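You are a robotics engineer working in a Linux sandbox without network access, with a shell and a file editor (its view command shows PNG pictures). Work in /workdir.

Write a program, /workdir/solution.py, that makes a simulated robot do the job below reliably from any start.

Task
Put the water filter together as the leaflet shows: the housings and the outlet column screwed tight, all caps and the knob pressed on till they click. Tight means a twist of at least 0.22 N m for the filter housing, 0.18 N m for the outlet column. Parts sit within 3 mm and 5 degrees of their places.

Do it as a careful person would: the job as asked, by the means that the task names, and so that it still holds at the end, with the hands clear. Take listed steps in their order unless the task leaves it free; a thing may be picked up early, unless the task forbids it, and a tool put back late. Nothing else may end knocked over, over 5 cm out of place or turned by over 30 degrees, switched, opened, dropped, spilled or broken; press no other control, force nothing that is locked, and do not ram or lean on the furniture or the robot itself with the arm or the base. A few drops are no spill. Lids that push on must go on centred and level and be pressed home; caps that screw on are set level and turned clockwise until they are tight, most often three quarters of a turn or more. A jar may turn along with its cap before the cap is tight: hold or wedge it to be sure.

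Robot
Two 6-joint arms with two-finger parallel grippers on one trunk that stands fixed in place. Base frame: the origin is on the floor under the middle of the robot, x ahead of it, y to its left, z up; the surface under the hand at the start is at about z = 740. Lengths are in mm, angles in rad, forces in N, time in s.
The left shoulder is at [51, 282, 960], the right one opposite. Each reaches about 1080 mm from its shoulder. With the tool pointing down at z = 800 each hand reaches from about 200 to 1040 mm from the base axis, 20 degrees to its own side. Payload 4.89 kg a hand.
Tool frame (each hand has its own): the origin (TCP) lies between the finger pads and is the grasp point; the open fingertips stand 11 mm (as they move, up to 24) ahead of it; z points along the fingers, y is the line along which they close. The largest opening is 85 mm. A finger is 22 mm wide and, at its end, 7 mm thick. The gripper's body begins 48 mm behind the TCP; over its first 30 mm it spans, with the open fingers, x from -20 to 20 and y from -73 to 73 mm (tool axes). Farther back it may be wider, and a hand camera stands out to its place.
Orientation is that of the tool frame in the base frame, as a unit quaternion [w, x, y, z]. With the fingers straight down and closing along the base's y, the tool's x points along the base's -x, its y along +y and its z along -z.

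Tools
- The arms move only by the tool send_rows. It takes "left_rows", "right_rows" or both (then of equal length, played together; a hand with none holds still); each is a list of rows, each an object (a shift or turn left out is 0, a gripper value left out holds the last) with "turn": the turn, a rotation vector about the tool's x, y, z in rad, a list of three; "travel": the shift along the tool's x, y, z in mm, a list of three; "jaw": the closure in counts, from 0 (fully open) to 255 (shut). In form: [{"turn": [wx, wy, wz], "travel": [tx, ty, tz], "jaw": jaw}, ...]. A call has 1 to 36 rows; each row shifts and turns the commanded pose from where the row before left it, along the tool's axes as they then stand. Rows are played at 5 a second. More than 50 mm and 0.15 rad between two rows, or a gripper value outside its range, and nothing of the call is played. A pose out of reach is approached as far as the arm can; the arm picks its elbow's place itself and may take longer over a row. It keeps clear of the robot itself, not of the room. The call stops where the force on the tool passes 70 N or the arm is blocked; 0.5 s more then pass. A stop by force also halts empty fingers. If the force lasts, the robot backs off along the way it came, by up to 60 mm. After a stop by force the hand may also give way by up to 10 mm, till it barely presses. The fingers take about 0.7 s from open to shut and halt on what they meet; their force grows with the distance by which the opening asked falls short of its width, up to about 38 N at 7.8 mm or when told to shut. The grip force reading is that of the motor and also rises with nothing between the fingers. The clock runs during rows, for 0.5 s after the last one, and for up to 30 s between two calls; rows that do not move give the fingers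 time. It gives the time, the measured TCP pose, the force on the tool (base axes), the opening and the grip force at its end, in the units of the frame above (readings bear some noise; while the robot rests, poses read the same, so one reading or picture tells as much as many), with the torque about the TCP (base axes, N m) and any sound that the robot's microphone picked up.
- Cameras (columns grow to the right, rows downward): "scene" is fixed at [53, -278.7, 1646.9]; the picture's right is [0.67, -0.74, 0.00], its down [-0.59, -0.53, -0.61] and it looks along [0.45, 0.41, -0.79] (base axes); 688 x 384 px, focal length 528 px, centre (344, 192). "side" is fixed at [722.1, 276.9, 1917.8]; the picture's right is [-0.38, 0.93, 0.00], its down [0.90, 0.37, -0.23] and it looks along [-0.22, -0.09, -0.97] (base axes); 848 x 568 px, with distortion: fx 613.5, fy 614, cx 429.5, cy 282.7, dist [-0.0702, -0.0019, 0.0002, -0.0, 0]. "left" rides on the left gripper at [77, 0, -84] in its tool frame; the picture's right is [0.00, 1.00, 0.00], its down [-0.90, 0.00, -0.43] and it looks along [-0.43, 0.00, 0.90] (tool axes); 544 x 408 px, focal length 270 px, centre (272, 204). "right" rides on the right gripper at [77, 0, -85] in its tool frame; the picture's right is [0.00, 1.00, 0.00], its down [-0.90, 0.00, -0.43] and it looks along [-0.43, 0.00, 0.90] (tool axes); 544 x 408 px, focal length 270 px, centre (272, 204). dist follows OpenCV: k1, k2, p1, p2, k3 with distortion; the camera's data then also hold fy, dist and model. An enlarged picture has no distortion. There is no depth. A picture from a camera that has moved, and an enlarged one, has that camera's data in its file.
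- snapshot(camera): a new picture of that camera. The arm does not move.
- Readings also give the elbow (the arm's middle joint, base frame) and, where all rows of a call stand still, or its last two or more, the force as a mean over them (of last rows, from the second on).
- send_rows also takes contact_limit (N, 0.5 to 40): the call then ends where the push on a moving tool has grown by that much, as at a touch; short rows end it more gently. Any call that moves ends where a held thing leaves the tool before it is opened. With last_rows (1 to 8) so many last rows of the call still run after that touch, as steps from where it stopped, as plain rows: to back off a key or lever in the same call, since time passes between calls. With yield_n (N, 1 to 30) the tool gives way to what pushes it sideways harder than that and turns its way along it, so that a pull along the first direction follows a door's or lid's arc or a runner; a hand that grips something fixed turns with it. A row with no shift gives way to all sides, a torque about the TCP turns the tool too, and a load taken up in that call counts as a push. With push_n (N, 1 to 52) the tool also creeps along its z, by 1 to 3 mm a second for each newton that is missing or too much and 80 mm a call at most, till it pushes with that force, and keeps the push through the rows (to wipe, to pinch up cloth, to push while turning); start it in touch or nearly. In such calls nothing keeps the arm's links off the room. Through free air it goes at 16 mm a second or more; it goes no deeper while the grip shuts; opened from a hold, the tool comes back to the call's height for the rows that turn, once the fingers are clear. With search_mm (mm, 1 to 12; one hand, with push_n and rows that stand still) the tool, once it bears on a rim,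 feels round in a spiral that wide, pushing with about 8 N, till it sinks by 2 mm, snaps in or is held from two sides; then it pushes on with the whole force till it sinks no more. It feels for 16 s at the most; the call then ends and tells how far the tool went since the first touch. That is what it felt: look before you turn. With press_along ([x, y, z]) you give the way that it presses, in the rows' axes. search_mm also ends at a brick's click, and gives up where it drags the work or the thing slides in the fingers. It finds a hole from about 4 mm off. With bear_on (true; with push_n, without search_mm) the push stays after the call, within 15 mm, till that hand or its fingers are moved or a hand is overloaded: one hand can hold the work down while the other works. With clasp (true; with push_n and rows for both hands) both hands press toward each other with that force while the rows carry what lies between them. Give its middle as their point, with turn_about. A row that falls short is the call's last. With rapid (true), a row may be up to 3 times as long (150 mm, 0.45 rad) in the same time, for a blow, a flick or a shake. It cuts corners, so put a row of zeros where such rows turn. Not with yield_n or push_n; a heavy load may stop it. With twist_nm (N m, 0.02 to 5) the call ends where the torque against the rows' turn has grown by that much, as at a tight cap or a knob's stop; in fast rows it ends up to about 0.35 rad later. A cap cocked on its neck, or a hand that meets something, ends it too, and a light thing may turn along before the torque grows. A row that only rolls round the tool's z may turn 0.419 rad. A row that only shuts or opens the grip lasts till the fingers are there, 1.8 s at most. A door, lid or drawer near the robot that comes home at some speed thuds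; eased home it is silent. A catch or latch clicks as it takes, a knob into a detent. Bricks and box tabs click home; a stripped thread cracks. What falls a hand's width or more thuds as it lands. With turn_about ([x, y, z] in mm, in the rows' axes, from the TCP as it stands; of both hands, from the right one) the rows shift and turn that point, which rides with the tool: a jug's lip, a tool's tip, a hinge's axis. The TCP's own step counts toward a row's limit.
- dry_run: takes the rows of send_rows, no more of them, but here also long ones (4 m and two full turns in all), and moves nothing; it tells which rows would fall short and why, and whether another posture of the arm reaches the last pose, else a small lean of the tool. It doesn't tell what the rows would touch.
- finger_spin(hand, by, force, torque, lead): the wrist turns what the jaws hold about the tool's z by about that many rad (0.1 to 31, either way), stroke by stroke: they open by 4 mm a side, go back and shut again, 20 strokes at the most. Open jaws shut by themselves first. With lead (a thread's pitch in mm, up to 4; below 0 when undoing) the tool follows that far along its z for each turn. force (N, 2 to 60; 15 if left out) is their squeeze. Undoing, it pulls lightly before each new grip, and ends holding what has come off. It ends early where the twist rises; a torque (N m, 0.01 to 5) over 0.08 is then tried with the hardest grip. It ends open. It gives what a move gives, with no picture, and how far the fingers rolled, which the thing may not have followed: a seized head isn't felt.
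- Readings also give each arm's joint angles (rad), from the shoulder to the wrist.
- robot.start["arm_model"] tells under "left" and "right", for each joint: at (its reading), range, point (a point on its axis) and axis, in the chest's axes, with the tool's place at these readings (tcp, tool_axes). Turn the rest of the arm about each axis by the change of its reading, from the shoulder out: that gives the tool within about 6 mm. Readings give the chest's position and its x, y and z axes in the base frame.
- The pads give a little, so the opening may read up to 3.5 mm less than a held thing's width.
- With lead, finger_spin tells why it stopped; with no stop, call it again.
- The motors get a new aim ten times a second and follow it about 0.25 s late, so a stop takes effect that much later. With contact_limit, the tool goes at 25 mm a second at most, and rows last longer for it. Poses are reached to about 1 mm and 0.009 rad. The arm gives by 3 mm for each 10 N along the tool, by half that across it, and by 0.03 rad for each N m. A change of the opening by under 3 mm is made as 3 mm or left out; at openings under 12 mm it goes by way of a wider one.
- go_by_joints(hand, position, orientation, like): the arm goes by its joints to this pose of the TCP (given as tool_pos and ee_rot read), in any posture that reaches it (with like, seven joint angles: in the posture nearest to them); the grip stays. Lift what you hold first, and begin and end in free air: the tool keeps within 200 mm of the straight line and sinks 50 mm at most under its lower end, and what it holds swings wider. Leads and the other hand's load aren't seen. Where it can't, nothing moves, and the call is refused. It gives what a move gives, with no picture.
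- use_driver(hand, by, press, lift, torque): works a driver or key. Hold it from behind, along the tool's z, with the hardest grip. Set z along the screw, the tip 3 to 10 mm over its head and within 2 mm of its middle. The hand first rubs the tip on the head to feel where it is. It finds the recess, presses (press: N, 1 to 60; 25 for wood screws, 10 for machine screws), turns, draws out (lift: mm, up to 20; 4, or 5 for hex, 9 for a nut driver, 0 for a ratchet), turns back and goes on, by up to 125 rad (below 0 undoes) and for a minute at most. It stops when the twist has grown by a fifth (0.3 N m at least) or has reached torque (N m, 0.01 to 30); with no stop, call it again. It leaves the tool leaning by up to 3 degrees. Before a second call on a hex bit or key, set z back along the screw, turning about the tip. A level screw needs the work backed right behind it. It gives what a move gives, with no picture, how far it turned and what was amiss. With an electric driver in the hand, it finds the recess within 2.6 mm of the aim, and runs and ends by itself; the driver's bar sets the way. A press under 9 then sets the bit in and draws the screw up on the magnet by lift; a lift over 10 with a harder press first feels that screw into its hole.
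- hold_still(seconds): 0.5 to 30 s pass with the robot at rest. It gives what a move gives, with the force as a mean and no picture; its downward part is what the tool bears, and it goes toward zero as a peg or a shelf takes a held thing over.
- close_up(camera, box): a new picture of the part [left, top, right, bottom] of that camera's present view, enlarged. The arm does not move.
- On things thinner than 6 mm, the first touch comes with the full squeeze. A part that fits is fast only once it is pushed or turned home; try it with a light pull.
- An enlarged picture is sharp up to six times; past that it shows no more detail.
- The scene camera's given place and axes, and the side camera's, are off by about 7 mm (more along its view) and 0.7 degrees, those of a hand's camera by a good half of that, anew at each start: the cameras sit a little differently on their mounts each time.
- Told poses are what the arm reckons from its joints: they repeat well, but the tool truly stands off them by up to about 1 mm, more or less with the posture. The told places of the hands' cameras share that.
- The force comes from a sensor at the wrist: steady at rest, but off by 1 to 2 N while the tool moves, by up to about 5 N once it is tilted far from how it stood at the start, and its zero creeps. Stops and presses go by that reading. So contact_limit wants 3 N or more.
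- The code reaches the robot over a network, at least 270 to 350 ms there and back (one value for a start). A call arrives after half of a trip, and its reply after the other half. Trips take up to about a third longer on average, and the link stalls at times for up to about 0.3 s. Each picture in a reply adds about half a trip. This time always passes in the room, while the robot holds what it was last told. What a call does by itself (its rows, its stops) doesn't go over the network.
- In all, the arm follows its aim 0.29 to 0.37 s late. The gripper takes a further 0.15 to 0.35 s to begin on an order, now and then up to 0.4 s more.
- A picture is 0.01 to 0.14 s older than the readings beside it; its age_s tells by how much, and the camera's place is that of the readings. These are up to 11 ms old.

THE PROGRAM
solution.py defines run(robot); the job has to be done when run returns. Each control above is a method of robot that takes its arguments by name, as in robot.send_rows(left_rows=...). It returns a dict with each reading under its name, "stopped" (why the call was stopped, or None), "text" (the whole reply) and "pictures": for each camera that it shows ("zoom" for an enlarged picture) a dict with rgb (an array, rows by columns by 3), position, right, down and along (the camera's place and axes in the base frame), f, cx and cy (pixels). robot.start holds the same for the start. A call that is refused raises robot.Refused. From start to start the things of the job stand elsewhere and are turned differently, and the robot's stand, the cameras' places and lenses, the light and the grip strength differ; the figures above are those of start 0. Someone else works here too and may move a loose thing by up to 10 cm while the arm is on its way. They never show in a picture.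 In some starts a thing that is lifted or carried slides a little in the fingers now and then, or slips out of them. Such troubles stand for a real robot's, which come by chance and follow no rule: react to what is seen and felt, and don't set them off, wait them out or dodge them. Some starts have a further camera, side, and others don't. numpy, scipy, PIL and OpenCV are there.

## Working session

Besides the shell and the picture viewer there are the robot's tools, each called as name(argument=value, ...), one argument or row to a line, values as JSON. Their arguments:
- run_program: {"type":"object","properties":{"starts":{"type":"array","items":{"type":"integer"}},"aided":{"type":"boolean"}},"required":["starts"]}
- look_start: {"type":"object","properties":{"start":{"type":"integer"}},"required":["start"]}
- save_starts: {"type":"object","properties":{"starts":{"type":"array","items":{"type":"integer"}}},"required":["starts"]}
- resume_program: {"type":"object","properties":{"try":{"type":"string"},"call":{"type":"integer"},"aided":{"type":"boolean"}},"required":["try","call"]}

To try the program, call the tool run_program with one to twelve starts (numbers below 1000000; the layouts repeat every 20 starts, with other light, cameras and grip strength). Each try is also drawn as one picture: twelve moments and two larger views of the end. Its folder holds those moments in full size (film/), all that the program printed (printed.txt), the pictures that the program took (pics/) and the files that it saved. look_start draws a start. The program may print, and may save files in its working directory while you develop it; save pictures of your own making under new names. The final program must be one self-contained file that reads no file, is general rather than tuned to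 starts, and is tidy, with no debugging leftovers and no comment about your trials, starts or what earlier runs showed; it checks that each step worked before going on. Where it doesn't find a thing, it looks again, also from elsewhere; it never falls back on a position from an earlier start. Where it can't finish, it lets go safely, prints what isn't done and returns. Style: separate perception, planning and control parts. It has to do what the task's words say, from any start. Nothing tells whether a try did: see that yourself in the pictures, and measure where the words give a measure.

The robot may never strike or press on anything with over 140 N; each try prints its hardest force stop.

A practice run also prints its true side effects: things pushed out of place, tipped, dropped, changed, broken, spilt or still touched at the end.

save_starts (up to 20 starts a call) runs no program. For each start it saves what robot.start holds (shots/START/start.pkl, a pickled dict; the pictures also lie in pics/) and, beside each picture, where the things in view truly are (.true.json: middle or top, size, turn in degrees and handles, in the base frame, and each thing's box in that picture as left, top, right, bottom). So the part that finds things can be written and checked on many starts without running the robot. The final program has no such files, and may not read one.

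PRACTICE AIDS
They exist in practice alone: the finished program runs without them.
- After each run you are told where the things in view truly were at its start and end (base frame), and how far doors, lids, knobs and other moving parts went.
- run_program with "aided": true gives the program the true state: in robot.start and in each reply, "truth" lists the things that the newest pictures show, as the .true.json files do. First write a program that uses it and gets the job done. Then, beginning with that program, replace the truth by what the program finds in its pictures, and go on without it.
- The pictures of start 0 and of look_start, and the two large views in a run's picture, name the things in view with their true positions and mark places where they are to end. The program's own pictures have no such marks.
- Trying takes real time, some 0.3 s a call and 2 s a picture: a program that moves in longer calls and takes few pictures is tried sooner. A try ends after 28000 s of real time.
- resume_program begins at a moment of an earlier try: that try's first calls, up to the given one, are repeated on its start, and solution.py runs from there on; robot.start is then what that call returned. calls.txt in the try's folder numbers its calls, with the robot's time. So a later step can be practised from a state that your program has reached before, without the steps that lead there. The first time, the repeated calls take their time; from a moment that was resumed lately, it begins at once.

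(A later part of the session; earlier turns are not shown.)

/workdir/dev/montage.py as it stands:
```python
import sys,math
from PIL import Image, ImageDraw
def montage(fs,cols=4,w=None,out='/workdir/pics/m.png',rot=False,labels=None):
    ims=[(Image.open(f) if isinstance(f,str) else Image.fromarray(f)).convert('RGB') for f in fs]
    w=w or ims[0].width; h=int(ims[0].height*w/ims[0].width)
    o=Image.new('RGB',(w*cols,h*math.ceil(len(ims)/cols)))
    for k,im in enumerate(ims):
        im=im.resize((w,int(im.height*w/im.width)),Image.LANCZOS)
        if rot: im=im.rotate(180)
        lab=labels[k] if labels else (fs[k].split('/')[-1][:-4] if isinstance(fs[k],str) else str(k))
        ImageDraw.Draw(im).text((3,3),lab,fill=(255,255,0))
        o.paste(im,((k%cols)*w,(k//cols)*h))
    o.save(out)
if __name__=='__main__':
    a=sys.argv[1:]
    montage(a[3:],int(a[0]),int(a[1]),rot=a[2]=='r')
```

```bash
cd /workdir && grep -v "^c[0-9]* t[0-9]*    find " runs/023_start2/log.txt | cut -c1-230
```

```text
c32 t50 calibrated [6, 3, 1, 1, 1, 1] [-5.81  1.98 -8.25] [-0.02 -0.4   0.38] [613.5  152.59 740.82] 81.22
c48 t78 calibrated [6, 3, 1, 1, 1, 1] [2.59 4.63 1.77] [-0.23  0.37  0.07] [613.12 153.41 740.82] 81.42
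c48 t78 ==== STEP 0 inlet cap real 114 cpu 21
c48 t78 inlet cap -160.0 right  [787. -89. 767.] 90/-11 40.0 -> [588.  -6. 800.] 45/-11 cost 3.3 real 117
c51 t106    sight v001 [786.79 -85.79 740.15] d [-0.35  0.67  0.16] dyaw -0.0 sup 0.78 scale 1.006
c55 t114    take True 20.0 32.1
c57 t119    held  v002 d [ 0.29  0.42 -0.27] turn [0.37 0.1  0.  ] sup 0.82 scale 1.005
c58 t119    guide v003 d [-0.25 -0.73  0.32] alone [-0.07 -0.08  0.15] sup 0.86 scale 1.007
c61 t125    insert True foot 34.0 rest 36.0
c62 t128       send_rows {'push_n': 36.0} {'heard': 'snap'} [588.2, -6.9, 797.6] F [-4.4, -4.1, 36.7] open 20.0
c71 t143       send_rows {'contact_limit': 5.0} {'stopped': 'touch'} [589.3, -5.6, 813.9] F [-0.4, -0.1, 0.8] open 0.0
c72 t144    press -0.2 0.0 snap
c72 t144 ==== STEP 1 seal real 205 cpu 28
c72 t144 seal -100.0 right  [453. 284. 783.] 45/0 20.4 -> [585.  76. 798.] 30/0 cost 1.7 real 208
c74 t150    sight v004 [471.89 264.1  756.58] d [ 0.45 -0.91  0.09] dyaw -0.0 sup 0.93 scale 1.004
c78 t158    take True 6.8 31.9
c80 t160    held  v005 d [-0.9   0.75 -0.13] turn [ 0.98 -2.07  0.04] sup 0.75 scale 1.004
c81 t160    guide v006 d [ 0.74 -0.01  0.01] alone [-0. -0.  0.] sup 0.54 scale 1.000
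c84 t167       send_rows {'contact_limit': 7.0} {'stopped': 'touch'} [586.2, 75.0, 813.3] F [-0.3, 0.0, 1.0] open 6.8
c84 t167    insert True foot 47.4 rest 47.0
c93 t181       send_rows {'contact_limit': 5.0} {'stopped': 'touch'} [598.8, 54.1, 797.4] F [-0.1, 0.2, 1.1] open 52.0
c94 t184       send_rows {'push_n': 12.0} {} [599.1, 53.9, 796.9] F [-2.7, -1.8, 10.3] open 52.4
c96 t187       send_rows {'contact_limit': 5.0} {'stopped': 'touch'} [599.1, 54.0, 797.5] F [-0.5, 0.0, 1.0] open 51.1
c97 t188    press -0.1 12.0 
c97 t188 ==== STEP 2 seal real 275 cpu 32
c97 t188 seal -14.0 right  [457. 200. 782.] 30/0 20.4 -> [598. 162. 798.] 30/0 cost 1.9 real 278
c99 t195    sight v007 [470.65 175.89 755.64] d [ 0.79 -1.32  0.21] dyaw -0.0 sup 0.90 scale 1.009
c108 t208    take True 6.5 30.9
c110 t210    held  v008 d [-2.13  1.02  2.27] turn [ 0.56 -1.16 -0.89] sup 0.76 scale 1.043
c111 t210    guide v009 d [0.05 0.2  0.09] alone [-0.02 -0.    0.04] sup 0.58 scale 1.002
c117 t220    insert True foot 45.1 rest 47.0
c126 t234       send_rows {'contact_limit': 5.0} {'stopped': 'touch'} [612.0, 139.8, 808.5] F [0.0, 0.7, 0.5] open 52.4
c127 t236       send_rows {'push_n': 12.0} {} [612.6, 140.7, 802.1] F [2.4, 3.5, 8.1] open 53.3
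c128 t238       send_rows {} {'stopped': 'stopped in row 1 (right hand): the held thing left the tool; the commanded pose is now the measured one'} [610.7, 140.8, 802.7] F [0.1, 0.3, -0.1] open 51.7
c128 t238 PRINT Trying again: the right arm was held up: stopped in row 1 (right hand): the held thing left the tool; the commanded pose is now the measured one.
c130 t243       send_rows {'contact_limit': 5.0} {'stopped': 'touch'} [611.8, 139.5, 811.6] F [0.5, 0.3, -0.1] open 51.1
c131 t246       send_rows {'push_n': 12.0} {} [611.9, 139.4, 796.9] F [-4.1, -1.5, 11.9] open 52.0
c133 t249       send_rows {'contact_limit': 5.0} {'stopped': 'touch'} [611.9, 139.3, 797.3] F [-0.1, 0.1, 0.6] open 51.1
c134 t250    press -0.3 12.0 
c134 t250 ==== STEP 3 seal real 378 cpu 36
c134 t250 seal 72.0 right  [450. 108. 781.] 45/0 20.4 -> [606. 243. 798.] 45/0 cost 1.9 real 379
c136 t254    sight v010 [468.74  88.35 755.39] d [ 0.45 -0.73  0.25] dyaw 0.0 sup 0.88 scale 1.011
c140 t262    take True 6.5 31.5
c142 t264    held  v011 d [-1.17  0.27 -0.63] turn [ 1.85 -1.21 -1.28] sup 0.77 scale 1.021
c143 t264    guide v012 d [-4.37 -1.01  0.  ] alone [-0.   -0.    0.01] sup 0.55 scale 1.000
c146 t270    insert True foot 46.7 rest 47.0
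c155 t285       send_rows {'contact_limit': 5.0} {'stopped': 'touch'} [619.6, 223.7, 797.3] F [-0.4, -0.1, 0.8] open 52.0
c156 t288       send_rows {'push_n': 12.0} {} [619.7, 223.8, 797.5] F [-2.5, -2.3, 11.2] open 50.0
c158 t292       send_rows {'contact_limit': 5.0} {'stopped': 'touch'} [619.8, 223.5, 797.8] F [0.5, -0.1, 1.2] open 49.7
c159 t293    press 0.2 12.0 
c159 t293 ==== STEP 4 riser pipe real 456 cpu 39
c159 t293 riser pipe -100.0 left  [631. -84. 846.] -30/0 32.0 -> [594.  53. 872.] -30/0 cost 0.4 real 456
c162 t303    sight v013 [630.23 -83.38 748.04] d [-0.27  0.36  0.09] dyaw -0.0 sup 0.74 scale 1.004
c171 t318    take True 11.5 31.9
c173 t320    held  v014 d [-0.2  -0.04  0.31] turn [ 0.35 -0.02  0.  ] sup 0.78 scale 0.994
c174 t320    guide v015 d [0.55 0.41 0.14] alone [-0.2  -0.05  0.04] sup 0.76 scale 1.005
c182 t334       send_rows {'contact_limit': 7.0} {'stopped': 'touch'} [594.9, 52.4, 872.7] F [-0.3, 0.8, 1.3] open 11.5
c182 t334    insert True foot 34.7 rest 34.0
c184 t337 ==== STEP 5 riser pipe real 513 cpu 40
c184 t337 riser pipe -14.0 left  [587. -92. 846.] -30/0 32.0 -> [608. 138. 872.] -15/0 cost 0.0 real 514
c186 t339    sight v016 [586.13 -92.13 747.68] d [-0.54  0.33  0.09] dyaw 0.0 sup 0.73 scale 1.004
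c190 t347    take True 11.5 32.2
c192 t353    held  v017 d [-0.21  0.29 -0.1 ] turn [ 0.18 -0.08  0.  ] sup 0.76 scale 1.001
c193 t353    guide v018 d [-0.89  0.53  0.17] alone [ 0.05 -0.15  0.07] sup 0.73 scale 1.006
c198 t363    insert True foot 33.9 rest 34.0
c200 t367 ==== STEP 6 riser pipe real 555 cpu 41
c200 t367 riser pipe 72.0 left  [ 542. -101.  847.] -30/0 32.0 -> [620. 224. 872.] 0/0 cost 0.0 real 555
c202 t372    sight v019 [ 541.66 -100.44  748.57] d [-0.12  0.4   0.02] dyaw 0.0 sup 0.76 scale 1.001
c206 t380    take True 11.5 31.4
c208 t385    held  v020 d [-0.55  0.81 -0.13] turn [-0.1  -0.48  0.  ] sup 0.81 scale 1.005
c209 t385    guide v021 d [-0.38  0.25  0.09] alone [-0.11 -0.4   0.04] sup 0.72 scale 1.003
c217 t398       send_rows {'contact_limit': 7.0} {'stopped': 'touch'} [620.1, 223.4, 873.1] F [-0.5, 0.9, 0.7] open 11.5
c217 t398    insert True foot 34.9 rest 34.0
c219 t402 ==== STEP 7 sediment cartridge real 606 cpu 42
c219 t402 sediment cartridge -100.0 left  [390. 210. 809.] -15/0 60.0 -> [594.  54. 857.] -15/0 cost 0.0 real 606
c221 t404    sight v022 [389.47 210.27 740.52] d [-0.65  0.06 -0.04] dyaw 0.0 sup 0.68 scale 0.998
c225 t412    take True 39.2 31.6
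c227 t415    held  v023 d [-0.19  0.82 -0.1 ] turn [-0.07 -0.2  -0.  ] sup 0.68 scale 1.002
c228 t415    guide v024 d [ 1.35 -0.63  0.07] alone [-0.06 -0.07  0.03] sup 0.76 scale 1.003
c232 t431       send_rows {'contact_limit': 7.0} {'stopped': 'touch'} [593.5, 53.0, 858.5] F [-0.2, 0.2, 0.9] open 39.2
c232 t431    insert True foot 49.8 rest 49.0
c234 t434 ==== STEP 8 carbon cartridge real 657 cpu 44
c234 t434 carbon cartridge -14.0 left  [381. 300. 809.] 0/0 60.0 -> [608. 139. 857.] -15/0 cost 0.0 real 657
c236 t438    sight v025 [380.46 299.84 740.57] d [-0.58 -0.05 -0.03] dyaw -0.0 sup 0.74 scale 0.999
c245 t452    take True 39.2 32.3
c247 t455    held  v026 d [-0.36  0.34 -0.01] turn [ 0.26 -0.2   0.  ] sup 0.67 scale 0.999
c248 t455    guide v027 d [-0.75  0.1   0.07] alone [ 0.08 -0.   -0.04] sup 0.77 scale 1.003
c256 t475       send_rows {'contact_limit': 7.0} {'stopped': 'touch'} [606.5, 139.0, 858.0] F [-0.6, 0.8, 0.6] open 39.2
c256 t475    insert True foot 49.7 rest 49.0
c258 t478 ==== STEP 9 resin cartridge real 734 cpu 45
c258 t478 resin cartridge 72.0 left  [708. 441. 809.] 15/0 60.0 -> [620. 224. 857.] 0/0 cost 0.0 real 734
c260 t484    sight v028 [707.58 441.08 740.89] d [-0.63  0.09 -0.09] dyaw 0.0 sup 0.74 scale 0.996
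c264 t493    take True 39.6 31.8
c266 t496    held  v029 d [0.06 0.42 0.47] turn [ 0.25 -0.26  0.  ] sup 0.75 scale 0.999
c267 t496    guide v030 d [-0.99  0.18 -0.04] alone [ 0.2  -0.16 -0.02] sup 0.63 scale 0.998
c275 t516       send_rows {'contact_limit': 7.0} {'stopped': 'touch'} [619.9, 223.4, 858.2] F [-0.7, 0.3, 0.5] open 39.6
c275 t516    insert True foot 50.0 rest 49.0
c277 t519 ==== STEP 10 retainer cap real 808 cpu 46
c277 t519 retainer cap -100.0 left  [ 399. -109.  768.] -45/0 49.0 -> [593.  54. 889.] -30/0 cost 0.9 real 808
c279 t525    sight v031 [ 399.66 -109.1   740.47] d [0.25 0.07 0.13] dyaw 0.0 sup 0.81 scale 1.005
c288 t539    take True 28.4 31.8
c290 t542    held  v032 d [ 0.71 -0.25  0.08] turn [-0.1   0.22 -0.  ] sup 0.80 scale 1.006
c291 t542    guide v033 d [ 0.48 -0.18  0.11] alone [ 0.52 -0.05  0.09] sup 0.48 scale 1.003
c297 t552    insert True foot 123.5 rest 126.0
c298 t556       send_rows {'push_n': 36.0} {'heard': 'snap'} [596.0, 52.4, 884.7] F [-3.6, 1.8, 35.1] open 28.1
c307 t570       send_rows {'contact_limit': 5.0} {'stopped': 'touch'} [594.2, 54.1, 901.4] F [-0.6, 0.0, 1.0] open 0.0
c308 t572    press -0.6 0.0 snap
c308 t572 ==== STEP 11 retainer cap real 906 cpu 49
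c308 t572 retainer cap -14.0 left  [ 394. -166.  768.] -45/0 49.0 -> [607. 139. 889.] -15/0 cost 0.9 real 906
c310 t576    sight v034 [ 393.9  -166.4   740.36] d [-0.12  0.08  0.14] dyaw 0.0 sup 0.86 scale 1.006
c314 t584    take True 28.8 31.9
c316 t588    held  v035 d [-0.47  0.98 -0.5 ] turn [-0.25 -0.16 -0.  ] sup 0.88 scale 1.001
c317 t588    guide v036 d [ 0.57 -0.09 -0.11] alone [-0.15  0.12  0.2 ] sup 0.53 scale 0.997
c322 t598    insert True foot 123.6 rest 126.0
c323 t601       send_rows {'push_n': 36.0} {'heard': 'snap'} [608.1, 137.7, 884.6] F [-2.5, 2.1, 34.5] open 28.4
c332 t616       send_rows {'contact_limit': 5.0} {'stopped': 'touch'} [607.7, 139.1, 901.5] F [-0.8, 0.5, 2.0] open 0.0
c333 t618    press -0.5 0.0 snap
c333 t618 ==== STEP 12 retainer cap real 969 cpu 50
c333 t618 retainer cap 72.0 left  [461. -49. 767.] -60/0 49.0 -> [620. 224. 889.] 0/0 cost 0.9 real 969
c335 t622    sight v037 [460.78 -48.22 740.1 ] d [0.16 0.38 0.19] dyaw 0.0 sup 0.80 scale 1.008
c339 t630    take True 28.8 32.2
c341 t635    held  v038 d [-0.11  0.66 -0.4 ] turn [-0.24  0.19 -0.  ] sup 0.90 scale 1.002
c342 t635    guide v039 d [-0.22  0.69  0.09] alone [-0.47 -0.53  0.11] sup 0.51 scale 1.003
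c345 t642    insert True foot 122.7 rest 126.0
c346 t646       send_rows {'push_n': 36.0} {'heard': 'snap'} [619.8, 223.1, 884.5] F [-4.8, 2.3, 36.7] open 28.8
c354 t660       send_rows {'contact_limit': 5.0} {'stopped': 'touch'} [620.2, 224.3, 901.2] F [-0.8, 0.4, 1.1] open 0.0
c355 t661    press -0.8 0.0 snap
c355 t661 ==== STEP 13 housing real 1058 cpu 51
c355 t661 housing -100.0 left STAGE [475. 391. 773.] -54/45 77.0 -> [467. 428. 836.] 30/-45 cost 0.1 real 1059
c357 t665    sight v040 [418.06 468.39 769.36] d [-0.49 -1.11  0.18] dyaw 0.7 sup 0.72 scale 1.007
c361 t674    take True 56.9 31.2
c363 t679    held  v041 d [ 1.54  0.67 -0.6 ] turn [ 0.16  0.97 -0.  ] sup 0.79 scale 0.995
c366 t686       send_rows {'contact_limit': 5.0} {'stopped': 'touch'} [466.7, 426.8, 836.7] F [1.6, 2.6, 1.7] open 56.9
c368 t689 housing -100.0 left  [470. 429. 848.] 15/0 77.0 -> [594.  54. 885.] -15/0 cost 0.0 real 1097
c370 t692    sight v042 [471.78 430.25 740.53] d [1.88 0.95 0.17] dyaw -0.0 sup 0.57 scale 1.008
c374 t700    take True 56.3 31.6
c376 t706    held  v043 d [ 0.77  0.41 -1.45] turn [-0.27 -0.29 -0.  ] sup 0.56 scale 1.000
c377 t706    guide v044 d [ 1.02 -0.6   0.05] alone [-1.85  0.64 -0.19] sup 0.68 scale 1.002
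c385 t722       send_rows {'contact_limit': 7.0} {'stopped': 'touch'} [594.2, 53.6, 891.1] F [0.7, -0.6, -2.5] open 56.3
c385 t722    insert True foot 44.6 rest 43.4
c386 t792       finger_spin {'hand': 'left', 'by': 20.215465770925622, 'force': 25, 'torque': 0.36, 'lead': 2.3} {'fingers rolled': '18.5', 'strokes': '7'} [593.5, 53.3, 887.3] F [-0.5, 0.2, -0.3] open 70.4
c387 t816       finger_spin {'hand': 'left', 'by': 5.0, 'force': 25, 'torque': 0.36, 'lead': 2.3} {'stopped': 'the twist at the wrist rose to the torque asked for', 'fingers rolled': '0.401', 'strokes': '2'} [593.7, 53.2, 887.5] F
c395 t829       send_rows {'contact_limit': 5.0} {'stopped': 'touch'} [594.8, 53.0, 915.1] F [0.0, 0.8, 0.0] open 0.0
c396 t830    press -0.0 0.0 
c396 t830 ==== STEP 14 housing real 1416 cpu 54
c396 t830 housing -14.0 left STAGE [447. 556. 773.] -9/45 77.0 -> [467. 428. 836.] 30/-45 cost 0.4 real 1416
c398 t836    sight v045 [351.58 570.69 768.75] d [-0.71 -0.71  0.05] dyaw -0.1 sup 0.74 scale 1.002
c402 t845    take True 56.9 31.2
c404 t850    held  v046 d [ 1.07  0.66 -0.62] turn [ 0.58  1.46 -0.  ] sup 0.81 scale 1.000
c407 t856       send_rows {'contact_limit': 5.0} {'stopped': 'touch'} [465.2, 426.5, 835.7] F [2.4, 2.8, 1.2] open 56.9
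c409 t860 housing -14.0 left  [469. 430. 849.] 15/0 77.0 -> [608. 139. 885.] -15/0 cost 0.0 real 1460
c411 t862    sight v047 [470.02 430.58 740.88] d [1.38 0.32 0.02] dyaw -0.0 sup 0.63 scale 1.001
c415 t871    take True 56.3 31.7
c417 t875    held  v048 d [ 0.78  0.86 -0.23] turn [-0.15  0.56 -0.  ] sup 0.62 scale 1.001
c418 t875    guide v049 d [-1.7   0.69  0.08] alone [-1.57  0.58 -0.14] sup 0.63 scale 1.004
c426 t891       send_rows {'contact_limit': 7.0} {'stopped': 'touch'} [604.6, 139.8, 891.2] F [0.6, 0.5, 0.1] open 56.3
c426 t891    insert True foot 44.1 rest 43.4
c427 t961       finger_spin {'hand': 'left', 'by': 20.215465770925622, 'force': 25, 'torque': 0.36, 'lead': 2.3} {'fingers rolled': '18.326', 'strokes': '7'} [604.2, 139.8, 885.6] F [0.0, 0.4, -0.6] open 70.4
c428 t985       finger_spin {'hand': 'left', 'by': 5.0, 'force': 25, 'torque': 0.36, 'lead': 2.3} {'stopped': 'the twist at the wrist rose to the torque asked for', 'fingers rolled': '0.489', 'strokes': '2'} [604.1, 140.1, 885.7] 
c431 t992       send_rows {'contact_limit': 5.0} {'stopped': 'touch'} [606.7, 139.1, 915.2] F [-0.1, 1.0, 0.8] open 0.0
c432 t994    press 0.1 0.0 
c432 t994 ==== STEP 15 housing real 1806 cpu 60
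c432 t994 housing 72.0 left STAGE [645. 572. 775.] 57/-11 77.0 -> [640. 430. 774.] 0/-11 cost 0.6 real 1806
c434 t999    sight v050 [596.6  498.66 769.66] d [-0.37 -0.25  0.09] dyaw 0.2 sup 0.97 scale 1.003
c443 t1014    take True 56.9 31.0
c445 t1017    held  v051 d [0.34 1.23 0.14] turn [-0.26 -0.56 -0.  ] sup 0.79 scale 1.000
c448 t1023       send_rows {'contact_limit': 5.0} {'stopped': 'touch'} [642.1, 429.0, 775.5] F [0.2, 0.6, 1.2] open 56.9
c450 t1026 housing 72.0 left STAGE [648. 430. 773.] 0/35 77.0 -> [606. 429. 834.] 15/-55 cost 0.5 real 1854
c452 t1029    sight v052 [554.66 432.28 768.05] d [0.48 2.59 0.13] dyaw 0.2 sup 0.76 scale 1.005
c456 t1038    take True 56.3 31.7
c458 t1041    held  v053 d [ 0.62 -0.7   0.08] turn [-0.11 -0.13 -0.  ] sup 0.62 scale 1.003
c461 t1048       send_rows {'contact_limit': 5.0} {'stopped': 'touch'} [606.3, 429.2, 834.4] F [3.2, 2.6, 1.9] open 56.3
c463 t1051 housing 72.0 left  [611. 430. 848.] 15/0 77.0 -> [619. 224. 885.] 0/0 cost 0.0 real 1891
c465 t1054    sight v054 [611.55 430.53 740.04] d [0.78 0.78 0.11] dyaw 0.0 sup 0.49 scale 1.005
c469 t1063    take True 56.3 31.7
c471 t1068    held  v055 d [ 1.6   0.73 -0.06] turn [-0.3   0.67 -0.  ] sup 0.61 scale 1.004
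c472 t1068    guide v056 d [-1.39  1.71  0.17] alone [-1.89 -0.2  -0.17] sup 0.60 scale 1.008
c480 t1085       send_rows {'contact_limit': 7.0} {'stopped': 'touch'} [618.2, 225.0, 890.5] F [4.0, -2.3, -1.5] open 56.3
c480 t1085    insert True foot 43.1 rest 43.4
c481 t1156       finger_spin {'hand': 'left', 'by': 20.215465770925622, 'force': 25, 'torque': 0.36, 'lead': 2.3} {'fingers rolled': '18.5', 'strokes': '7'} [617.7, 224.4, 887.6] F [-0.1, 0.7, -0.4] open 70.4
c482 t1179       finger_spin {'hand': 'left', 'by': 5.0, 'force': 25, 'torque': 0.36, 'lead': 2.3} {'stopped': 'the twist at the wrist rose to the torque asked for', 'fingers rolled': '0.314', 'strokes': '2'} [617.4, 225.1, 888.6]
c490 t1192       send_rows {'contact_limit': 5.0} {'stopped': 'touch'} [617.5, 226.7, 915.0] F [-0.3, 1.0, 0.2] open 0.0
c491 t1193    press -0.1 0.0 
c491 t1193 ==== STEP 16 outlet washer real 2273 cpu 67
c491 t1193 outlet washer 146.0 left  [467.  21. 778.] -60/0 48.0 -> [629. 299. 794.] -60/0 cost 1.7 real 2274
c493 t1198    sight v057 [466.75  21.47 755.93] d [0.02 0.14 0.21] dyaw -0.0 sup 0.98 scale 1.009
c497 t1206    take True 25.9 2.1
c499 t1212    held  v058 d [-0.01  0.57 -0.39] turn [-0.18  0.72  0.  ] sup 0.68 scale 1.023
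c500 t1212    guide v059 d [-1.01 -1.2   0.24] alone [-0.03  0.06  0.13] sup 0.61 scale 1.006
c508 t1225    insert True foot 39.7 rest 43.0
c512 t1234       send_rows {'contact_limit': 5.0} {'stopped': 'touch'} [627.8, 298.3, 800.9] F [0.6, 0.4, -0.3] open 16.0
c513 t1237       send_rows {'push_n': 12.0} {} [627.9, 298.4, 800.8] F [-3.1, 1.5, 11.7] open 16.0
c515 t1240       send_rows {'contact_limit': 5.0} {'stopped': 'touch'} [627.8, 298.0, 800.9] F [0.1, 0.5, 0.5] open 16.0
c516 t1241    press -0.3 12.0 
c516 t1241 ==== STEP 17 outlet column real 2367 cpu 68
c516 t1241 outlet column 146.0 right STAGE [ 752. -169.  856.] 15/0 46.5 -> [715. -95. 857.] 15/0 cost 0.4 real 2371
c519 t1253    sight v060 [ 752.1  -168.9   740.04] d [0.   0.29 0.2 ] dyaw 0.0 sup 0.78 scale 1.010
c524 t1264    take True 26.8 31.6
c526 t1267    held  v061 d [ 0.32  0.78 -0.55] turn [-0.22  0.24 -0.  ] sup 0.68 scale 1.004
c529 t1273       send_rows {'contact_limit': 5.0} {'stopped': 'touch'} [714.5, -94.2, 856.0] F [0.2, 0.7, 0.4] open 26.8
c531 t1276 outlet column 146.0 left  [715. -94. 857.] -30/0 46.5 -> [628. 298. 894.] 0/0 cost 0.4 real 2403
c534 t1287    sight v062 [714.28 -93.14 740.96] d [-0.43  0.49  0.26] dyaw -0.0 sup 0.77 scale 1.013
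c541 t1300    take True 26.8 31.8
c543 t1309    held  v063 d [ 0.6   0.57 -0.01] turn [0.15 0.09 0.  ] sup 0.86 scale 1.005
c544 t1309    guide v064 d [-0.04 -0.85  0.09] alone [0.12 0.82 0.28] sup 0.75 scale 1.004
c547 t1317       send_rows {'contact_limit': 7.0} {'stopped': 'touch'} [628.1, 297.7, 901.5] F [-0.7, 1.4, 0.3] open 26.8
c547 t1317    insert True foot 45.1 rest 45.0
c548 t1386       finger_spin {'hand': 'left', 'by': 30.0, 'force': 25, 'torque': 0.3, 'lead': 1.45} {'fingers rolled': '18.326', 'strokes': '7'} [629.0, 297.8, 898.8] F [0.3, 1.0, 0.3] open 41.2
c549 t1416       finger_spin {'hand': 'left', 'by': 5.0, 'force': 25, 'torque': 0.3, 'lead': 1.45} {'fingers rolled': '4.992', 'strokes': '3'} [628.6, 297.5, 898.3] F [0.2, 1.0, 0.0] open 41.2
c550 t1443       finger_spin {'hand': 'left', 'by': 5.0, 'force': 25, 'torque': 0.3, 'lead': 1.45} {'stopped': 'the twist at the wrist rose to the torque asked for', 'fingers rolled': '1.885', 'strokes': '3'} [627.7, 297.3, 898.3]
c553 t1450       send_rows {'contact_limit': 5.0} {'stopped': 'touch'} [627.7, 297.1, 946.7] F [0.0, 0.5, 0.8] open 0.0
c554 t1451    press -0.4 0.0 
c554 t1451 ==== STEP 18 spout real 2737 cpu 78
c554 t1451 spout 146.0 left  [ 684. -209.  766.] -164/-0 52.0 -> [628. 297. 918.] 17/0 cost 0.6 real 2737
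c556 t1458    sight v065 [ 684.48 -207.99  740.3 ] d [0.02 0.82 0.09] dyaw -0.4 sup 0.83 scale 1.003
c560 t1467    take True 31.7 31.9
c562 t1474    held  v066 d [-0.03  0.3   0.1 ] turn [-0.02 -0.36 -0.29] sup 0.82 scale 1.001
c563 t1474    guide v067 d [0.29 0.59 0.58] alone [0.07 0.01 0.22] sup 0.77 scale 1.016
c571 t1490       send_rows {'contact_limit': 7.0} {'stopped': 'touch'} [627.7, 297.1, 919.5] F [0.3, 1.5, 0.3] open 31.7
c571 t1490    insert True foot 152.4 rest 152.0
c574 t1494    sight v068 [628.82 297.8  892.18] d [ 0.87 -0.03  0.18] dyaw -0.2 sup 0.62 scale 1.007
c574 t1494 ==== STEP 19 knob real 2789 cpu 79
c574 t1494 knob 146.0 left  [ 482. -188.  768.] -45/0 50.0 -> [628. 298. 940.] 0/0 cost 0.6 real 2789
c576 t1500    sight v069 [ 482.78 -187.81  740.44] d [0.33 0.51 0.09] dyaw 0.0 sup 0.87 scale 1.004
c580 t1508    take True 30.1 31.5
c582 t1514    held  v070 d [-0.35  0.35 -0.49] turn [-0.19  0.05 -0.  ] sup 0.76 scale 1.001
c583 t1514    guide v071 d [0.32 0.15 0.43] alone [-0.07  0.01  0.24] sup 0.54 scale 1.011
c586 t1521    insert True foot 174.1 rest 176.0
c587 t1524       send_rows {'push_n': 36.0} {'heard': 'snap'} [628.8, 297.6, 934.9] F [-7.0, 1.2, 36.3] open 30.1
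c594 t1537       send_rows {'contact_limit': 5.0} {'stopped': 'touch'} [628.0, 298.0, 955.9] F [0.2, 0.5, 1.4] open 0.0
c595 t1538    press -0.5 0.0 snap
c595 t1538 PRINT The filter is put together.
```

View /workdir/runs/023_start2/film.png

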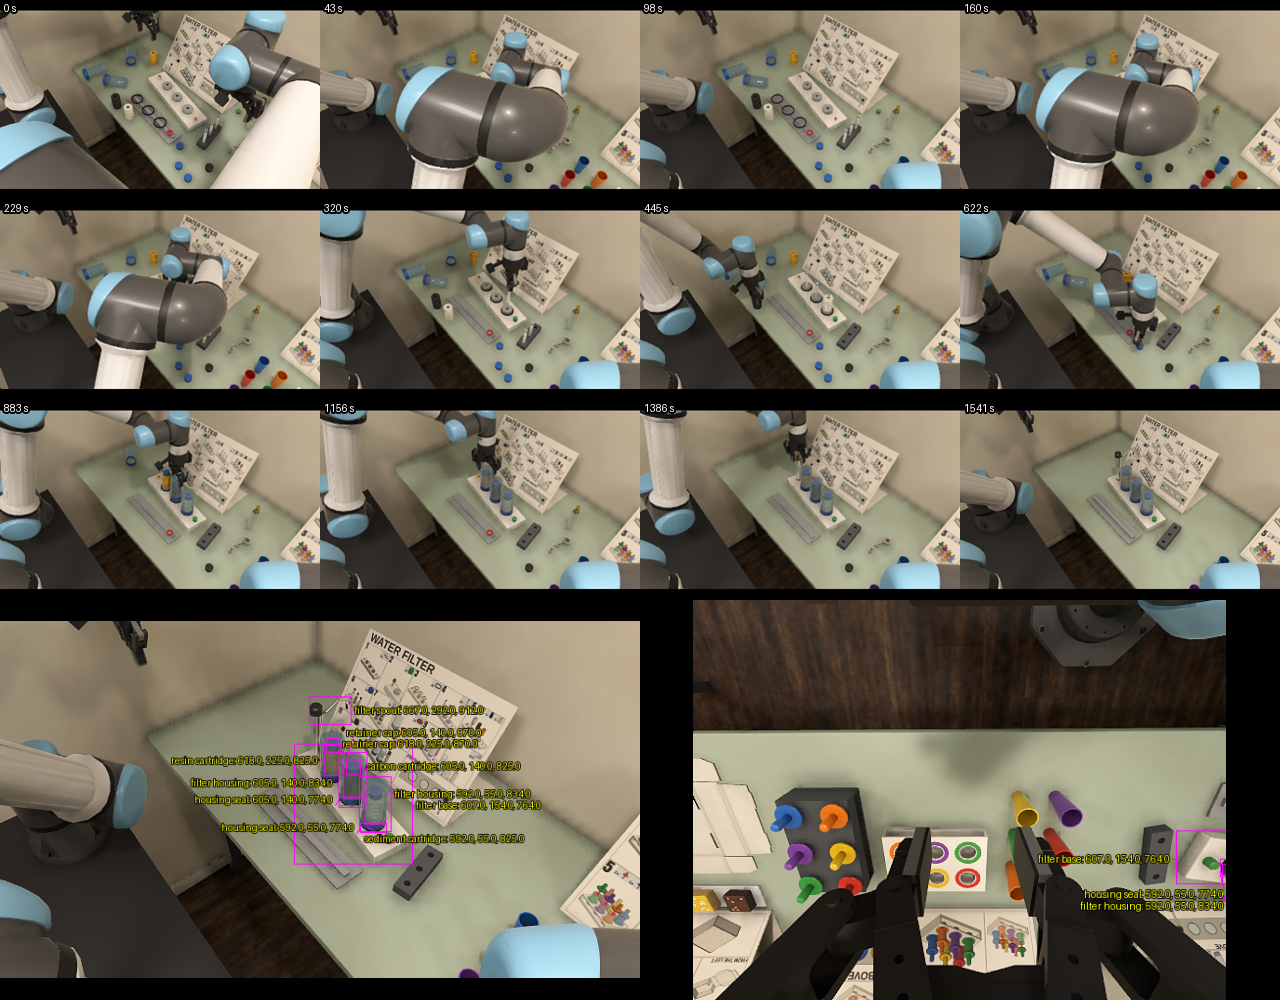

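```bash
cd /workdir && for s in 0 2 3 4; do stat -c '%w %y %n' runs/023_start$s/log.txt; stat -c '%y %n' runs/023_start$s/overview.pkl; done; grep -v "^c[0-9]* t[0-9]*    find " runs/023_start3/log.txt | cut -c1-250; grep -A3 -B12 "PRINT" runs/023_start0/log.txt | cut -c1-250
```

```text
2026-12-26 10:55:45.628025302 +0000 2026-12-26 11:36:24.783868655 +0000 runs/023_start0/log.txt
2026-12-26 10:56:12.412026431 +0000 runs/023_start0/overview.pkl
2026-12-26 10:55:44.496025254 +0000 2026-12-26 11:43:14.320765828 +0000 runs/023_start2/log.txt
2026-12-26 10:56:09.820026322 +0000 runs/023_start2/overview.pkl
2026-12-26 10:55:45.700025305 +0000 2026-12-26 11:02:28.699528175 +0000 runs/023_start3/log.txt
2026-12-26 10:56:14.620026525 +0000 runs/023_start3/overview.pkl
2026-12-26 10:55:45.416025293 +0000 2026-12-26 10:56:17.480026645 +0000 runs/023_start4/log.txt
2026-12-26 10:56:13.758652266 +0000 runs/023_start4/overview.pkl
c32 t53 calibrated [6, 3, 1, 1, 1, 1] [-1.72  6.4  -9.49] [ 0.12 -0.03 -0.26] [600.63 159.18 747.61] -82.76
c48 t87 calibrated [6, 3, 1, 1, 1, 1] [ 3.07  2.07 -4.59] [0.17 0.27 0.05] [600.77 158.17 747.61] -82.81
c48 t87 ==== STEP 0 inlet cap real 128 cpu 27
c48 t87 inlet cap -160.0 left  [ 610. -181.  769.] -45/0 40.0 -> [581. 317. 808.] -45/0 cost 0.1 real 129
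c50 t107    sight v001 [ 610.11 -184.89  741.57] d [ 0.46 -3.4   0.91] dyaw 0.0 sup 0.88 scale 1.037
c54 t115    take True 19.6 23.5
c56 t123    held  v002 d [ 2.72 -0.47 -2.71] turn [-0.1  12.3  -0.01] sup 0.52 scale 0.999
c57 t123    guide v003 d [-0.8   0.76  0.04] alone [-0.01  0.01  0.02] sup 0.88 scale 1.001
c65 t136       send_rows {'contact_limit': 7.0} {'stopped': 'touch'} [579.6, 318.4, 803.9] F [1.2, -0.7, 2.8] open 19.6
c65 t136    insert True foot 38.4 rest 36.0
c66 t140       send_rows {'push_n': 36.0} {'heard': 'snap'} [579.7, 318.1, 798.0] F [-3.7, -4.9, 35.9] open 19.2
c75 t154       send_rows {'contact_limit': 5.0} {'stopped': 'touch'} [579.7, 317.1, 814.2] F [0.0, 0.3, 0.9] open 0.0
c76 t156    press 0.1 0.0 snap
c76 t156 ==== STEP 1 seal real 228 cpu 29
c76 t156 seal -100.0 left  [460. 190. 784.] -15/0 20.4 -> [587. 284. 798.] 0/0 cost 1.4 real 230
c78 t159    sight v004 [454.52 162.8  758.12] d [ 0.98 -1.92  0.24] dyaw -0.0 sup 0.54 scale 1.011
c83 t169 PRINT Trying again: the fingers missed the seal.
c83 t169 seal -100.0 left  [461. 188. 784.] -15/0 20.4 -> [587. 284. 798.] 0/0 cost 1.4 real 248
c84 t169    sight v005 [454.78 160.57 758.32] d [ 0.27 -2.22  0.2 ] dyaw -0.0 sup 0.55 scale 1.009
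c89 t180 PRINT Trying again: the fingers missed the seal.
c89 t180 seal -100.0 left  [462. 186. 785.] -15/0 20.4 -> [587. 284. 798.] 0/0 cost 1.4 real 265
c90 t180    sight v006 [448.79 161.29 758.19] d [-5.99  0.72 -0.13] dyaw -0.0 sup 0.37 scale 0.994
c90 t180    take False 19.9 0.0
c90 t180 seal -100.0 left  [456. 187. 784.] -15/0 20.4 -> [587. 284. 798.] 0/0 cost 1.4 real 269
c92 t184    sight v007 [443.03 163.05 757.95] d [-5.76  1.76 -0.24] dyaw -0.0 sup 0.49 scale 0.990
c92 t184    take False 19.9 0.1
c92 t184 seal -100.0 left  [450. 188. 784.] -15/0 20.4 -> [587. 284. 798.] 0/0 cost 1.4 real 274
c94 t188    sight v008 [443.73 163.01 758.05] d [ 0.7  -0.04  0.1 ] dyaw 0.0 sup 0.52 scale 1.004
c98 t195    take True 6.5 23.0
c100 t197    held  v009 d [-2.92 -0.12 -3.08] turn [ -0.73 -10.27   0.54] sup 0.64 scale 0.996
c101 t197    guide v010 d [ 4.01 -2.31  0.54] alone [0.76 0.49 0.01] sup 0.47 scale 1.012
c104 t204       send_rows {'contact_limit': 7.0} {'stopped': 'touch'} [593.3, 283.2, 814.9] F [1.3, 0.6, 0.9] open 6.5
c104 t204    insert False foot 52.1 rest 47.0
c105 t205 PRINT Trying again: the seal does not go on.
c106 t205    held  v011 d [ 0.21 -0.12 -0.13] turn [ 0.35 -0.29  0.64] sup 0.63 scale 1.001
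c108 t209    held  v012 d [ 0.17 -0.07 -0.1 ] turn [0.29 0.09 0.29] sup 0.63 scale 0.998
c111 t215       send_rows {'contact_limit': 5.0} {'stopped': 'touch'} [638.3, 420.7, 766.3] F [1.1, 0.1, 1.8] open 6.5
c113 t218 seal -100.0 left  [445. 276. 784.] -15/0 20.4 -> [591. 282. 798.] 0/0 cost 1.4 real 330
c115 t222    sight v013 [438.28 246.55 758.62] d [ 0.16 -4.33  0.69] dyaw -0.0 sup 0.98 scale 1.029
c120 t231 PRINT Trying again: the fingers missed the seal.
c120 t231 seal -100.0 left  [438. 273. 785.] 0/0 20.4 -> [591. 282. 798.] 0/0 cost 1.4 real 348
c122 t234    sight v014 [430.02 250.91 758.66] d [-8.26  4.36  0.04] dyaw 0.0 sup 0.47 scale 1.002
c122 t234    take False 19.9 0.1
c122 t234 seal -100.0 left  [416. 361. 784.] 15/0 20.4 -> [591. 282. 798.] 0/0 cost 1.4 real 354
c124 t238    sight v015 [422.74 334.88 757.63] d [ 0.14 -1.27 -0.03] dyaw 0.0 sup 0.48 scale 0.999
c133 t251    take True 6.5 23.1
c135 t253    held  v016 d [ 0.26 -0.68 -3.91] turn [ 1.38  5.02 -0.59] sup 0.75 scale 0.992
c136 t253    guide v017 d [0.79 0.43 0.09] alone [-0.02  0.01  0.04] sup 0.51 scale 1.002
c140 t261       send_rows {'contact_limit': 7.0} {'stopped': 'touch'} [590.2, 282.4, 814.8] F [1.3, -0.3, 0.3] open 6.5
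c140 t261    insert False foot 51.9 rest 47.0
c141 t262 PRINT Trying again: the seal does not go on.
c141 t262 PRINT Stopped: DEV: too many setbacks. Not fitted: seal, seal, seal, riser pipe, riser pipe, riser pipe, sediment cartridge, carbon cartridge, resin cartridge, retainer cap, retainer cap, retainer cap, housing, housing, housing, outlet wash
c142 t262    held  v018 d [-0.35 -1.28 -2.14] turn [ 4.34  2.28 -2.04] sup 0.66 scale 0.999
c275 t515    take True 28.9 38.3
c277 t520    held  v032 d [-0.08  0.21 -0.17] turn [ 0.3 -0.1  0. ] sup 0.86 scale 1.001
c278 t520    guide v033 d [-0.2   0.1  -0.07] alone [-0.03 -0.03  0.11] sup 0.51 scale 0.998
c281 t527    insert True foot 123.3 rest 126.0
c282 t531       send_rows {'push_n': 36.0} {'heard': 'snap'} [606.0, 300.2, 884.6] F [-4.5, 1.2, 37.4] open 28.9
c291 t546       send_rows {'contact_limit': 5.0} {'stopped': 'touch'} [605.8, 300.5, 901.5] F [-0.6, 0.0, 1.6] open 0.0
c292 t548    press -0.5 0.0 snap
c292 t548 ==== STEP 11 retainer cap real 863 cpu 41
c292 t548 retainer cap -14.0 left  [ 487. -103.  768.] -45/0 49.0 -> [601. 215. 889.] 0/0 cost 0.9 real 864
c294 t553    sight v034 [ 486.97 -101.87  740.74] d [0.4  1.04 0.1 ] dyaw 0.0 sup 0.78 scale 1.004
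c303 t567    take True 28.9 38.0
c304 t570       send_rows {} {'stopped': 'stopped in row 8 (left hand): the held thing left the tool; the commanded pose is now the measured one'} [429.2, 52.4, 880.9] F [0.2, -0.3, -0.7] open 0.0
c304 t570 PRINT Trying again: the left arm was held up: stopped in row 8 (left hand): the held thing left the tool; the commanded pose is now the measured one.
c305 t572 retainer cap -14.0 left  [696.  91. 767.] 15/0 49.0 -> [601. 215. 889.] 0/0 cost 0.9 real 891
c307 t577    sight v035 [695.66  91.52 740.29] d [-0.58  0.85  0.19] dyaw 0.0 sup 0.86 scale 1.008
c311 t586    take True 28.5 37.5
--
c486 t1196    press 0.4 0.0 
c486 t1196 ==== STEP 16 outlet washer real 2249 cpu 57
c486 t1196 outlet washer 146.0 left  [421.  71. 778.] -60/0 48.0 -> [595.  56. 794.] -45/0 cost 1.6 real 2249
c488 t1199    sight v058 [421.06  72.24 756.03] d [0.11 0.83 0.12] dyaw -0.0 sup 0.99 scale 1.005
c497 t1214    take True 26.1 1.5
c499 t1217    held  v059 d [0.46 1.02 0.19] turn [ 0.14 -0.65 -0.01] sup 0.51 scale 1.010
c500 t1217    guide v060 d [-2.53  1.66  0.34] alone [-0.08  0.09  0.2 ] sup 0.60 scale 1.008
c508 t1231    insert True foot 40.2 rest 43.0
c517 t1249       send_rows {'contact_limit': 5.0} {'stopped': 'touch'} [592.9, 57.5, 808.1] F [0.3, -0.6, 0.4] open 15.6
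c518 t1252       send_rows {'push_n': 12.0} {} [593.9, 57.8, 807.5] F [-0.9, 3.2, 11.8] open 15.6
c520 t1255       send_rows {'contact_limit': 5.0} {'stopped': 'touch'} [593.0, 57.0, 807.9] F [0.1, -1.3, 1.4] open 15.6
c521 t1256    press 6.7 12.0 
c521 t1256 PRINT Trying again: the outlet washer is not home.
c528 t1267       send_rows {'contact_limit': 5.0} {'stopped': 'touch'} [591.5, 57.0, 807.9] F [0.0, -1.1, 0.5] open 15.6
c529 t1270       send_rows {'push_n': 12.0} {} [592.7, 57.9, 807.4] F [-1.8, 2.4, 13.6] open 15.6
c531 t1272       send_rows {'contact_limit': 5.0} {'stopped': 'touch'} [591.9, 57.1, 807.9] F [-0.4, -0.6, 0.6] open 15.6
c532 t1274    press 6.7 12.0 
c532 t1274 PRINT Trying again: the outlet washer is not home.
c539 t1284       send_rows {'contact_limit': 5.0} {'stopped': 'touch'} [592.1, 56.7, 808.5] F [0.2, -1.0, 0.5] open 15.6
c540 t1287       send_rows {'push_n': 12.0} {} [593.4, 57.4, 807.8] F [-1.2, 1.6, 11.8] open 15.6
c542 t1290       send_rows {'contact_limit': 5.0} {'stopped': 'touch'} [592.3, 56.4, 807.9] F [0.0, -0.3, 0.6] open 15.6
c543 t1291    press 6.7 12.0 
c543 t1291 PRINT Trying again: the outlet washer is not home.
c550 t1301       send_rows {'contact_limit': 5.0} {'stopped': 'touch'} [592.4, 56.8, 808.7] F [0.3, -0.8, 1.2] open 15.6
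c551 t1304       send_rows {'push_n': 12.0} {} [593.0, 57.2, 808.1] F [1.1, 1.7, 11.2] open 15.6
c553 t1307       send_rows {'contact_limit': 5.0} {'stopped': 'touch'} [592.4, 56.8, 808.3] F [0.5, -0.4, -0.2] open 15.6
c554 t1308    press 7.1 12.0 
c554 t1308 PRINT Trying again: the outlet washer is not home.
c554 t1308 PRINT Stopped: DEV: too many setbacks. Not fitted: outlet washer, outlet column, spout, knob.
```

```bash
cd /workdir && R=runs/023_start2 && python3 dev/montage.py 3 544 n $R/v044*.jpg $R/v056*.jpg $R/v008*.jpg $R/v009*.jpg $R/v043*.jpg $R/v059*.jpg; sed -n '/^c109 /,/^c134 /p' $R/all.txt | cut -c1-220; grep -A22 "STEP 12" runs/023_start0/log.txt | cut -c1-250
```

```text
c109 t210.3 real 307 send_rows right 4 {} aim [598.12 161.34 845.56] at [597.5, 161.0, 844.8] F [-0.6, 0.5, -0.5] T [-0.08, -0.09, 0.01] open 6.5 31.0 {}
c112 t213.0 real 313 send_rows right 1 {} aim [597.45 159.64 845.56] at [597.0, 159.2, 845.4] F [0.0, 0.3, -0.3] T [-0.06, 0.0, -0.01] open 6.5 31.0 {}
c113 t214.9 real 316 send_rows right 5 {'contact_limit': 8.0} aim [597.45 159.64 822.11] at [597.1, 160.4, 821.3] F [0.1, 0.3, 0.3] T [-0.07, 0.0, -0.01] open 6.5 31.3 {}
c114 t216.1 real 318 send_rows right 1 {} aim [597.66 159.12 822.65] at [596.5, 159.4, 822.2] F [0.2, 0.0, -0.3] T [-0.01, 0.03, -0.01] open 6.5 31.4 {}
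c115 t217.3 real 320 send_rows right 1 {} aim [598.28 159.31 822.55] at [596.6, 159.6, 822.1] F [0.1, 0.0, -0.2] T [-0.01, 0.02, -0.02] open 6.5 31.1 {}
c116 t218.5 real 322 send_rows right 1 {} aim [598.84 159.35 822.53] at [597.4, 159.8, 822.1] F [-0.1, 0.1, -0.6] T [-0.04, 0.01, -0.01] open 6.5 31.3 {}
c117 t220.1 real 325 send_rows right 3 {'contact_limit': 7.0} aim [598.84 159.35 813.53] at [597.9, 160.1, 814.1] F [0.6, 0.7, 1.5] T [-0.09, -0.13, 0.0] open 6.5 31.4 {}
c118 t221.6 real 328 send_rows right 1 {} aim [598.84 159.35 813.53] at [598.0, 160.0, 813.2] F [-0.4, -0.4, 0.2] T [0.0, 0.01, -0.02] open 14.0 0.0 {}
c119 t223.2 real 330 send_rows right 3 {} aim [598.84 159.35 861.53] at [597.9, 159.8, 860.9] F [-0.3, -0.3, -0.2] T [0.05, -0.05, 0.0] open 14.0 0.0 {}
c120 t225.1 real 332 send_rows right 1 {} aim [611.57 139.03 827.6 ] at [610.8, 139.4, 827.4] F [-0.1, -0.2, -0.5] T [0.04, -0.01, 0.01] open 52.0 0.0 {}
c121 t226.3 real 333 send_rows right 1 {} aim [612.12 138.77 827.74] at [610.8, 139.4, 827.4] F [-0.1, -0.4, -0.1] T [0.07, -0.01, 0.01] open 52.0 0.0 {}
c122 t227.4 real 334 send_rows right 1 {} aim [612.66 138.51 827.88] at [611.4, 138.7, 827.0] F [0.0, -0.1, 0.3] T [0.03, 0.0, 0.01] open 52.0 0.1 {}
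c123 t228.6 real 335 send_rows right 1 {} aim [612.78 138.75 828.3 ] at [612.1, 139.3, 827.2] F [0.0, -0.1, -0.1] T [0.02, 0.0, -0.01] open 52.0 0.1 {}
c124 t229.7 real 337 send_rows right 1 {} aim [612.41 138.56 828.58] at [611.5, 138.6, 827.8] F [0.1, 0.2, 0.1] T [-0.04, 0.02, -0.01] open 52.0 0.1 {}
c125 t230.9 real 338 send_rows right 1 {} aim [612.47 138.86 828.44] at [611.4, 138.6, 827.9] F [0.1, 0.4, 0.1] T [-0.06, 0.01, 0.0] open 52.0 0.1 {}
c126 t233.5 real 342 send_rows right 12 {'contact_limit': 5.0} aim [612.47 138.86 792.44] at [612.0, 139.8, 808.5] F [0.0, 0.7, 0.5] T [-0.08, -0.05, 0.0] open 52.4 1.3 {'stopped': 'touch'}
c127 t236.5 real 349 send_rows right 10 {'push_n': 12.0} aim [612.  139.8 808.5] at [612.6, 140.7, 802.1] F [2.4, 3.5, 8.1] T [-0.02, -0.15, 0.07] open 53.3 6.1 {}
c128 t238.2 real 353 send_rows right 1 {} aim [612.6 140.7 808.1] at [610.7, 140.8, 802.7] F [0.1, 0.3, -0.1] T [-0.03, 0.0, -0.03] open 51.7 1.2 {'stopped': 'stopped in row 1 (right hand): the held thing left the tool; 
c129 t240.5 real 358 send_rows right 6 {} aim [611.57 139.03 827.6 ] at [611.6, 139.1, 828.1] F [0.0, -0.4, -0.2] T [0.03, 0.01, -0.01] open 51.1 0.1 {}
c130 t242.9 real 361 send_rows right 12 {'contact_limit': 5.0} aim [611.57 139.03 791.6 ] at [611.8, 139.5, 811.6] F [0.5, 0.3, -0.1] T [-0.07, 0.07, -0.01] open 51.1 0.0 {'stopped': 'touch'}
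c131 t245.9 real 367 send_rows right 10 {'push_n': 12.0} aim [611.8 139.5 811.6] at [611.9, 139.4, 796.9] F [-4.1, -1.5, 11.9] T [-0.03, 0.12, 0.0] open 52.0 2.9 {}
c132 t247.1 real 370 send_rows right 1 {} aim [611.9 139.4 802.9] at [611.9, 139.4, 797.3] F [0.3, -0.3, 1.3] T [0.01, 0.02, 0.01] open 51.1 0.0 {}
c133 t248.6 real 375 send_rows right 8 {'contact_limit': 5.0} aim [611.9 139.4 781.3] at [611.9, 139.3, 797.3] F [-0.1, 0.1, 0.6] T [-0.03, -0.01, 0.0] open 51.1 0.0 {'stopped': 'touch'}
c134 t249.9 real 378 send_rows right 2 {} aim [611.9 139.3 827.3] at [611.5, 139.2, 827.0] F [-0.4, 0.5, -0.9] T [-0.1, -0.07, -0.02] open 51.1 0.1 {}
c323 t610 ==== STEP 12 retainer cap real 952 cpu 44
c329 t617    find retainer cap [([430.0, 15.0, 748.0], 0.0, 0.67), ([436.0, 40.0, 786.0], 1.6, 0.29)]
c329 t617 retainer cap 72.0 left  [430.  15. 767.] -90/0 49.0 -> [598. 129. 889.] -15/0 cost 1.0 real 961
c331 t622    sight v038 [430.01  15.25 740.12] d [-0.24  0.73  0.12] dyaw 0.0 sup 0.87 scale 1.005
c335 t632    take True 28.9 37.7
c337 t635    held  v039 d [-0.56  0.49 -0.72] turn [ 0.14 -0.    0.  ] sup 0.84 scale 1.001
c338 t635    guide v040 d [ 0.46 -0.52 -0.18] alone [-0.28  0.11  0.21] sup 0.61 scale 0.995
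c346 t648    insert True foot 123.4 rest 126.0
c347 t652       send_rows {'push_n': 36.0} {'heard': 'snap'} [599.4, 128.5, 884.6] F [-6.5, 1.3, 37.6] open 28.9
c352 t662       send_rows {'contact_limit': 5.0} {'stopped': 'touch'} [598.7, 128.9, 901.6] F [0.5, -0.1, 1.9] open 0.0
c353 t664    press -0.4 0.0 snap
c353 t664 ==== STEP 13 housing real 1050 cpu 46
c353 t664 housing -100.0 left STAGE [432. 485. 773.] -53/45 77.0 -> [467. 463. 836.] 30/-45 cost 0.1 real 1051
c355 t668    sight v041 [373.1  561.63 768.76] d [-1.57  0.02 -0.07] dyaw 0.3 sup 0.74 scale 0.997
c359 t677    take True 56.9 37.4
c361 t682    held  v042 d [ 0.96  0.63 -1.25] turn [ 0.08  0.82 -0.  ] sup 0.67 scale 1.004
c364 t688       send_rows {'contact_limit': 5.0} {'stopped': 'touch'} [467.7, 462.1, 836.2] F [0.6, 0.6, 1.4] open 56.9
c366 t692 housing -100.0 left  [471. 464. 848.] 30/0 77.0 -> [606. 301. 885.] 0/0 cost 0.0 real 1093
c368 t694    sight v043 [472.07 465.29 740.3 ] d [1.54 1.11 0.21] dyaw -0.0 sup 0.57 scale 1.010
c372 t703    take True 56.9 37.6
c374 t707    held  v044 d [ 0.95  0.44 -1.37] turn [-0.35 -0.11  0.  ] sup 0.53 scale 1.000
c375 t707    guide v045 d [-0.5   0.37  0.07] alone [-2.09  0.21 -0.11] sup 0.67 scale 1.003
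c383 t725       send_rows {'contact_limit': 7.0} {'stopped': 'touch'} [605.2, 300.6, 891.2] F [4.2, -0.4, -2.4] open 56.9
```

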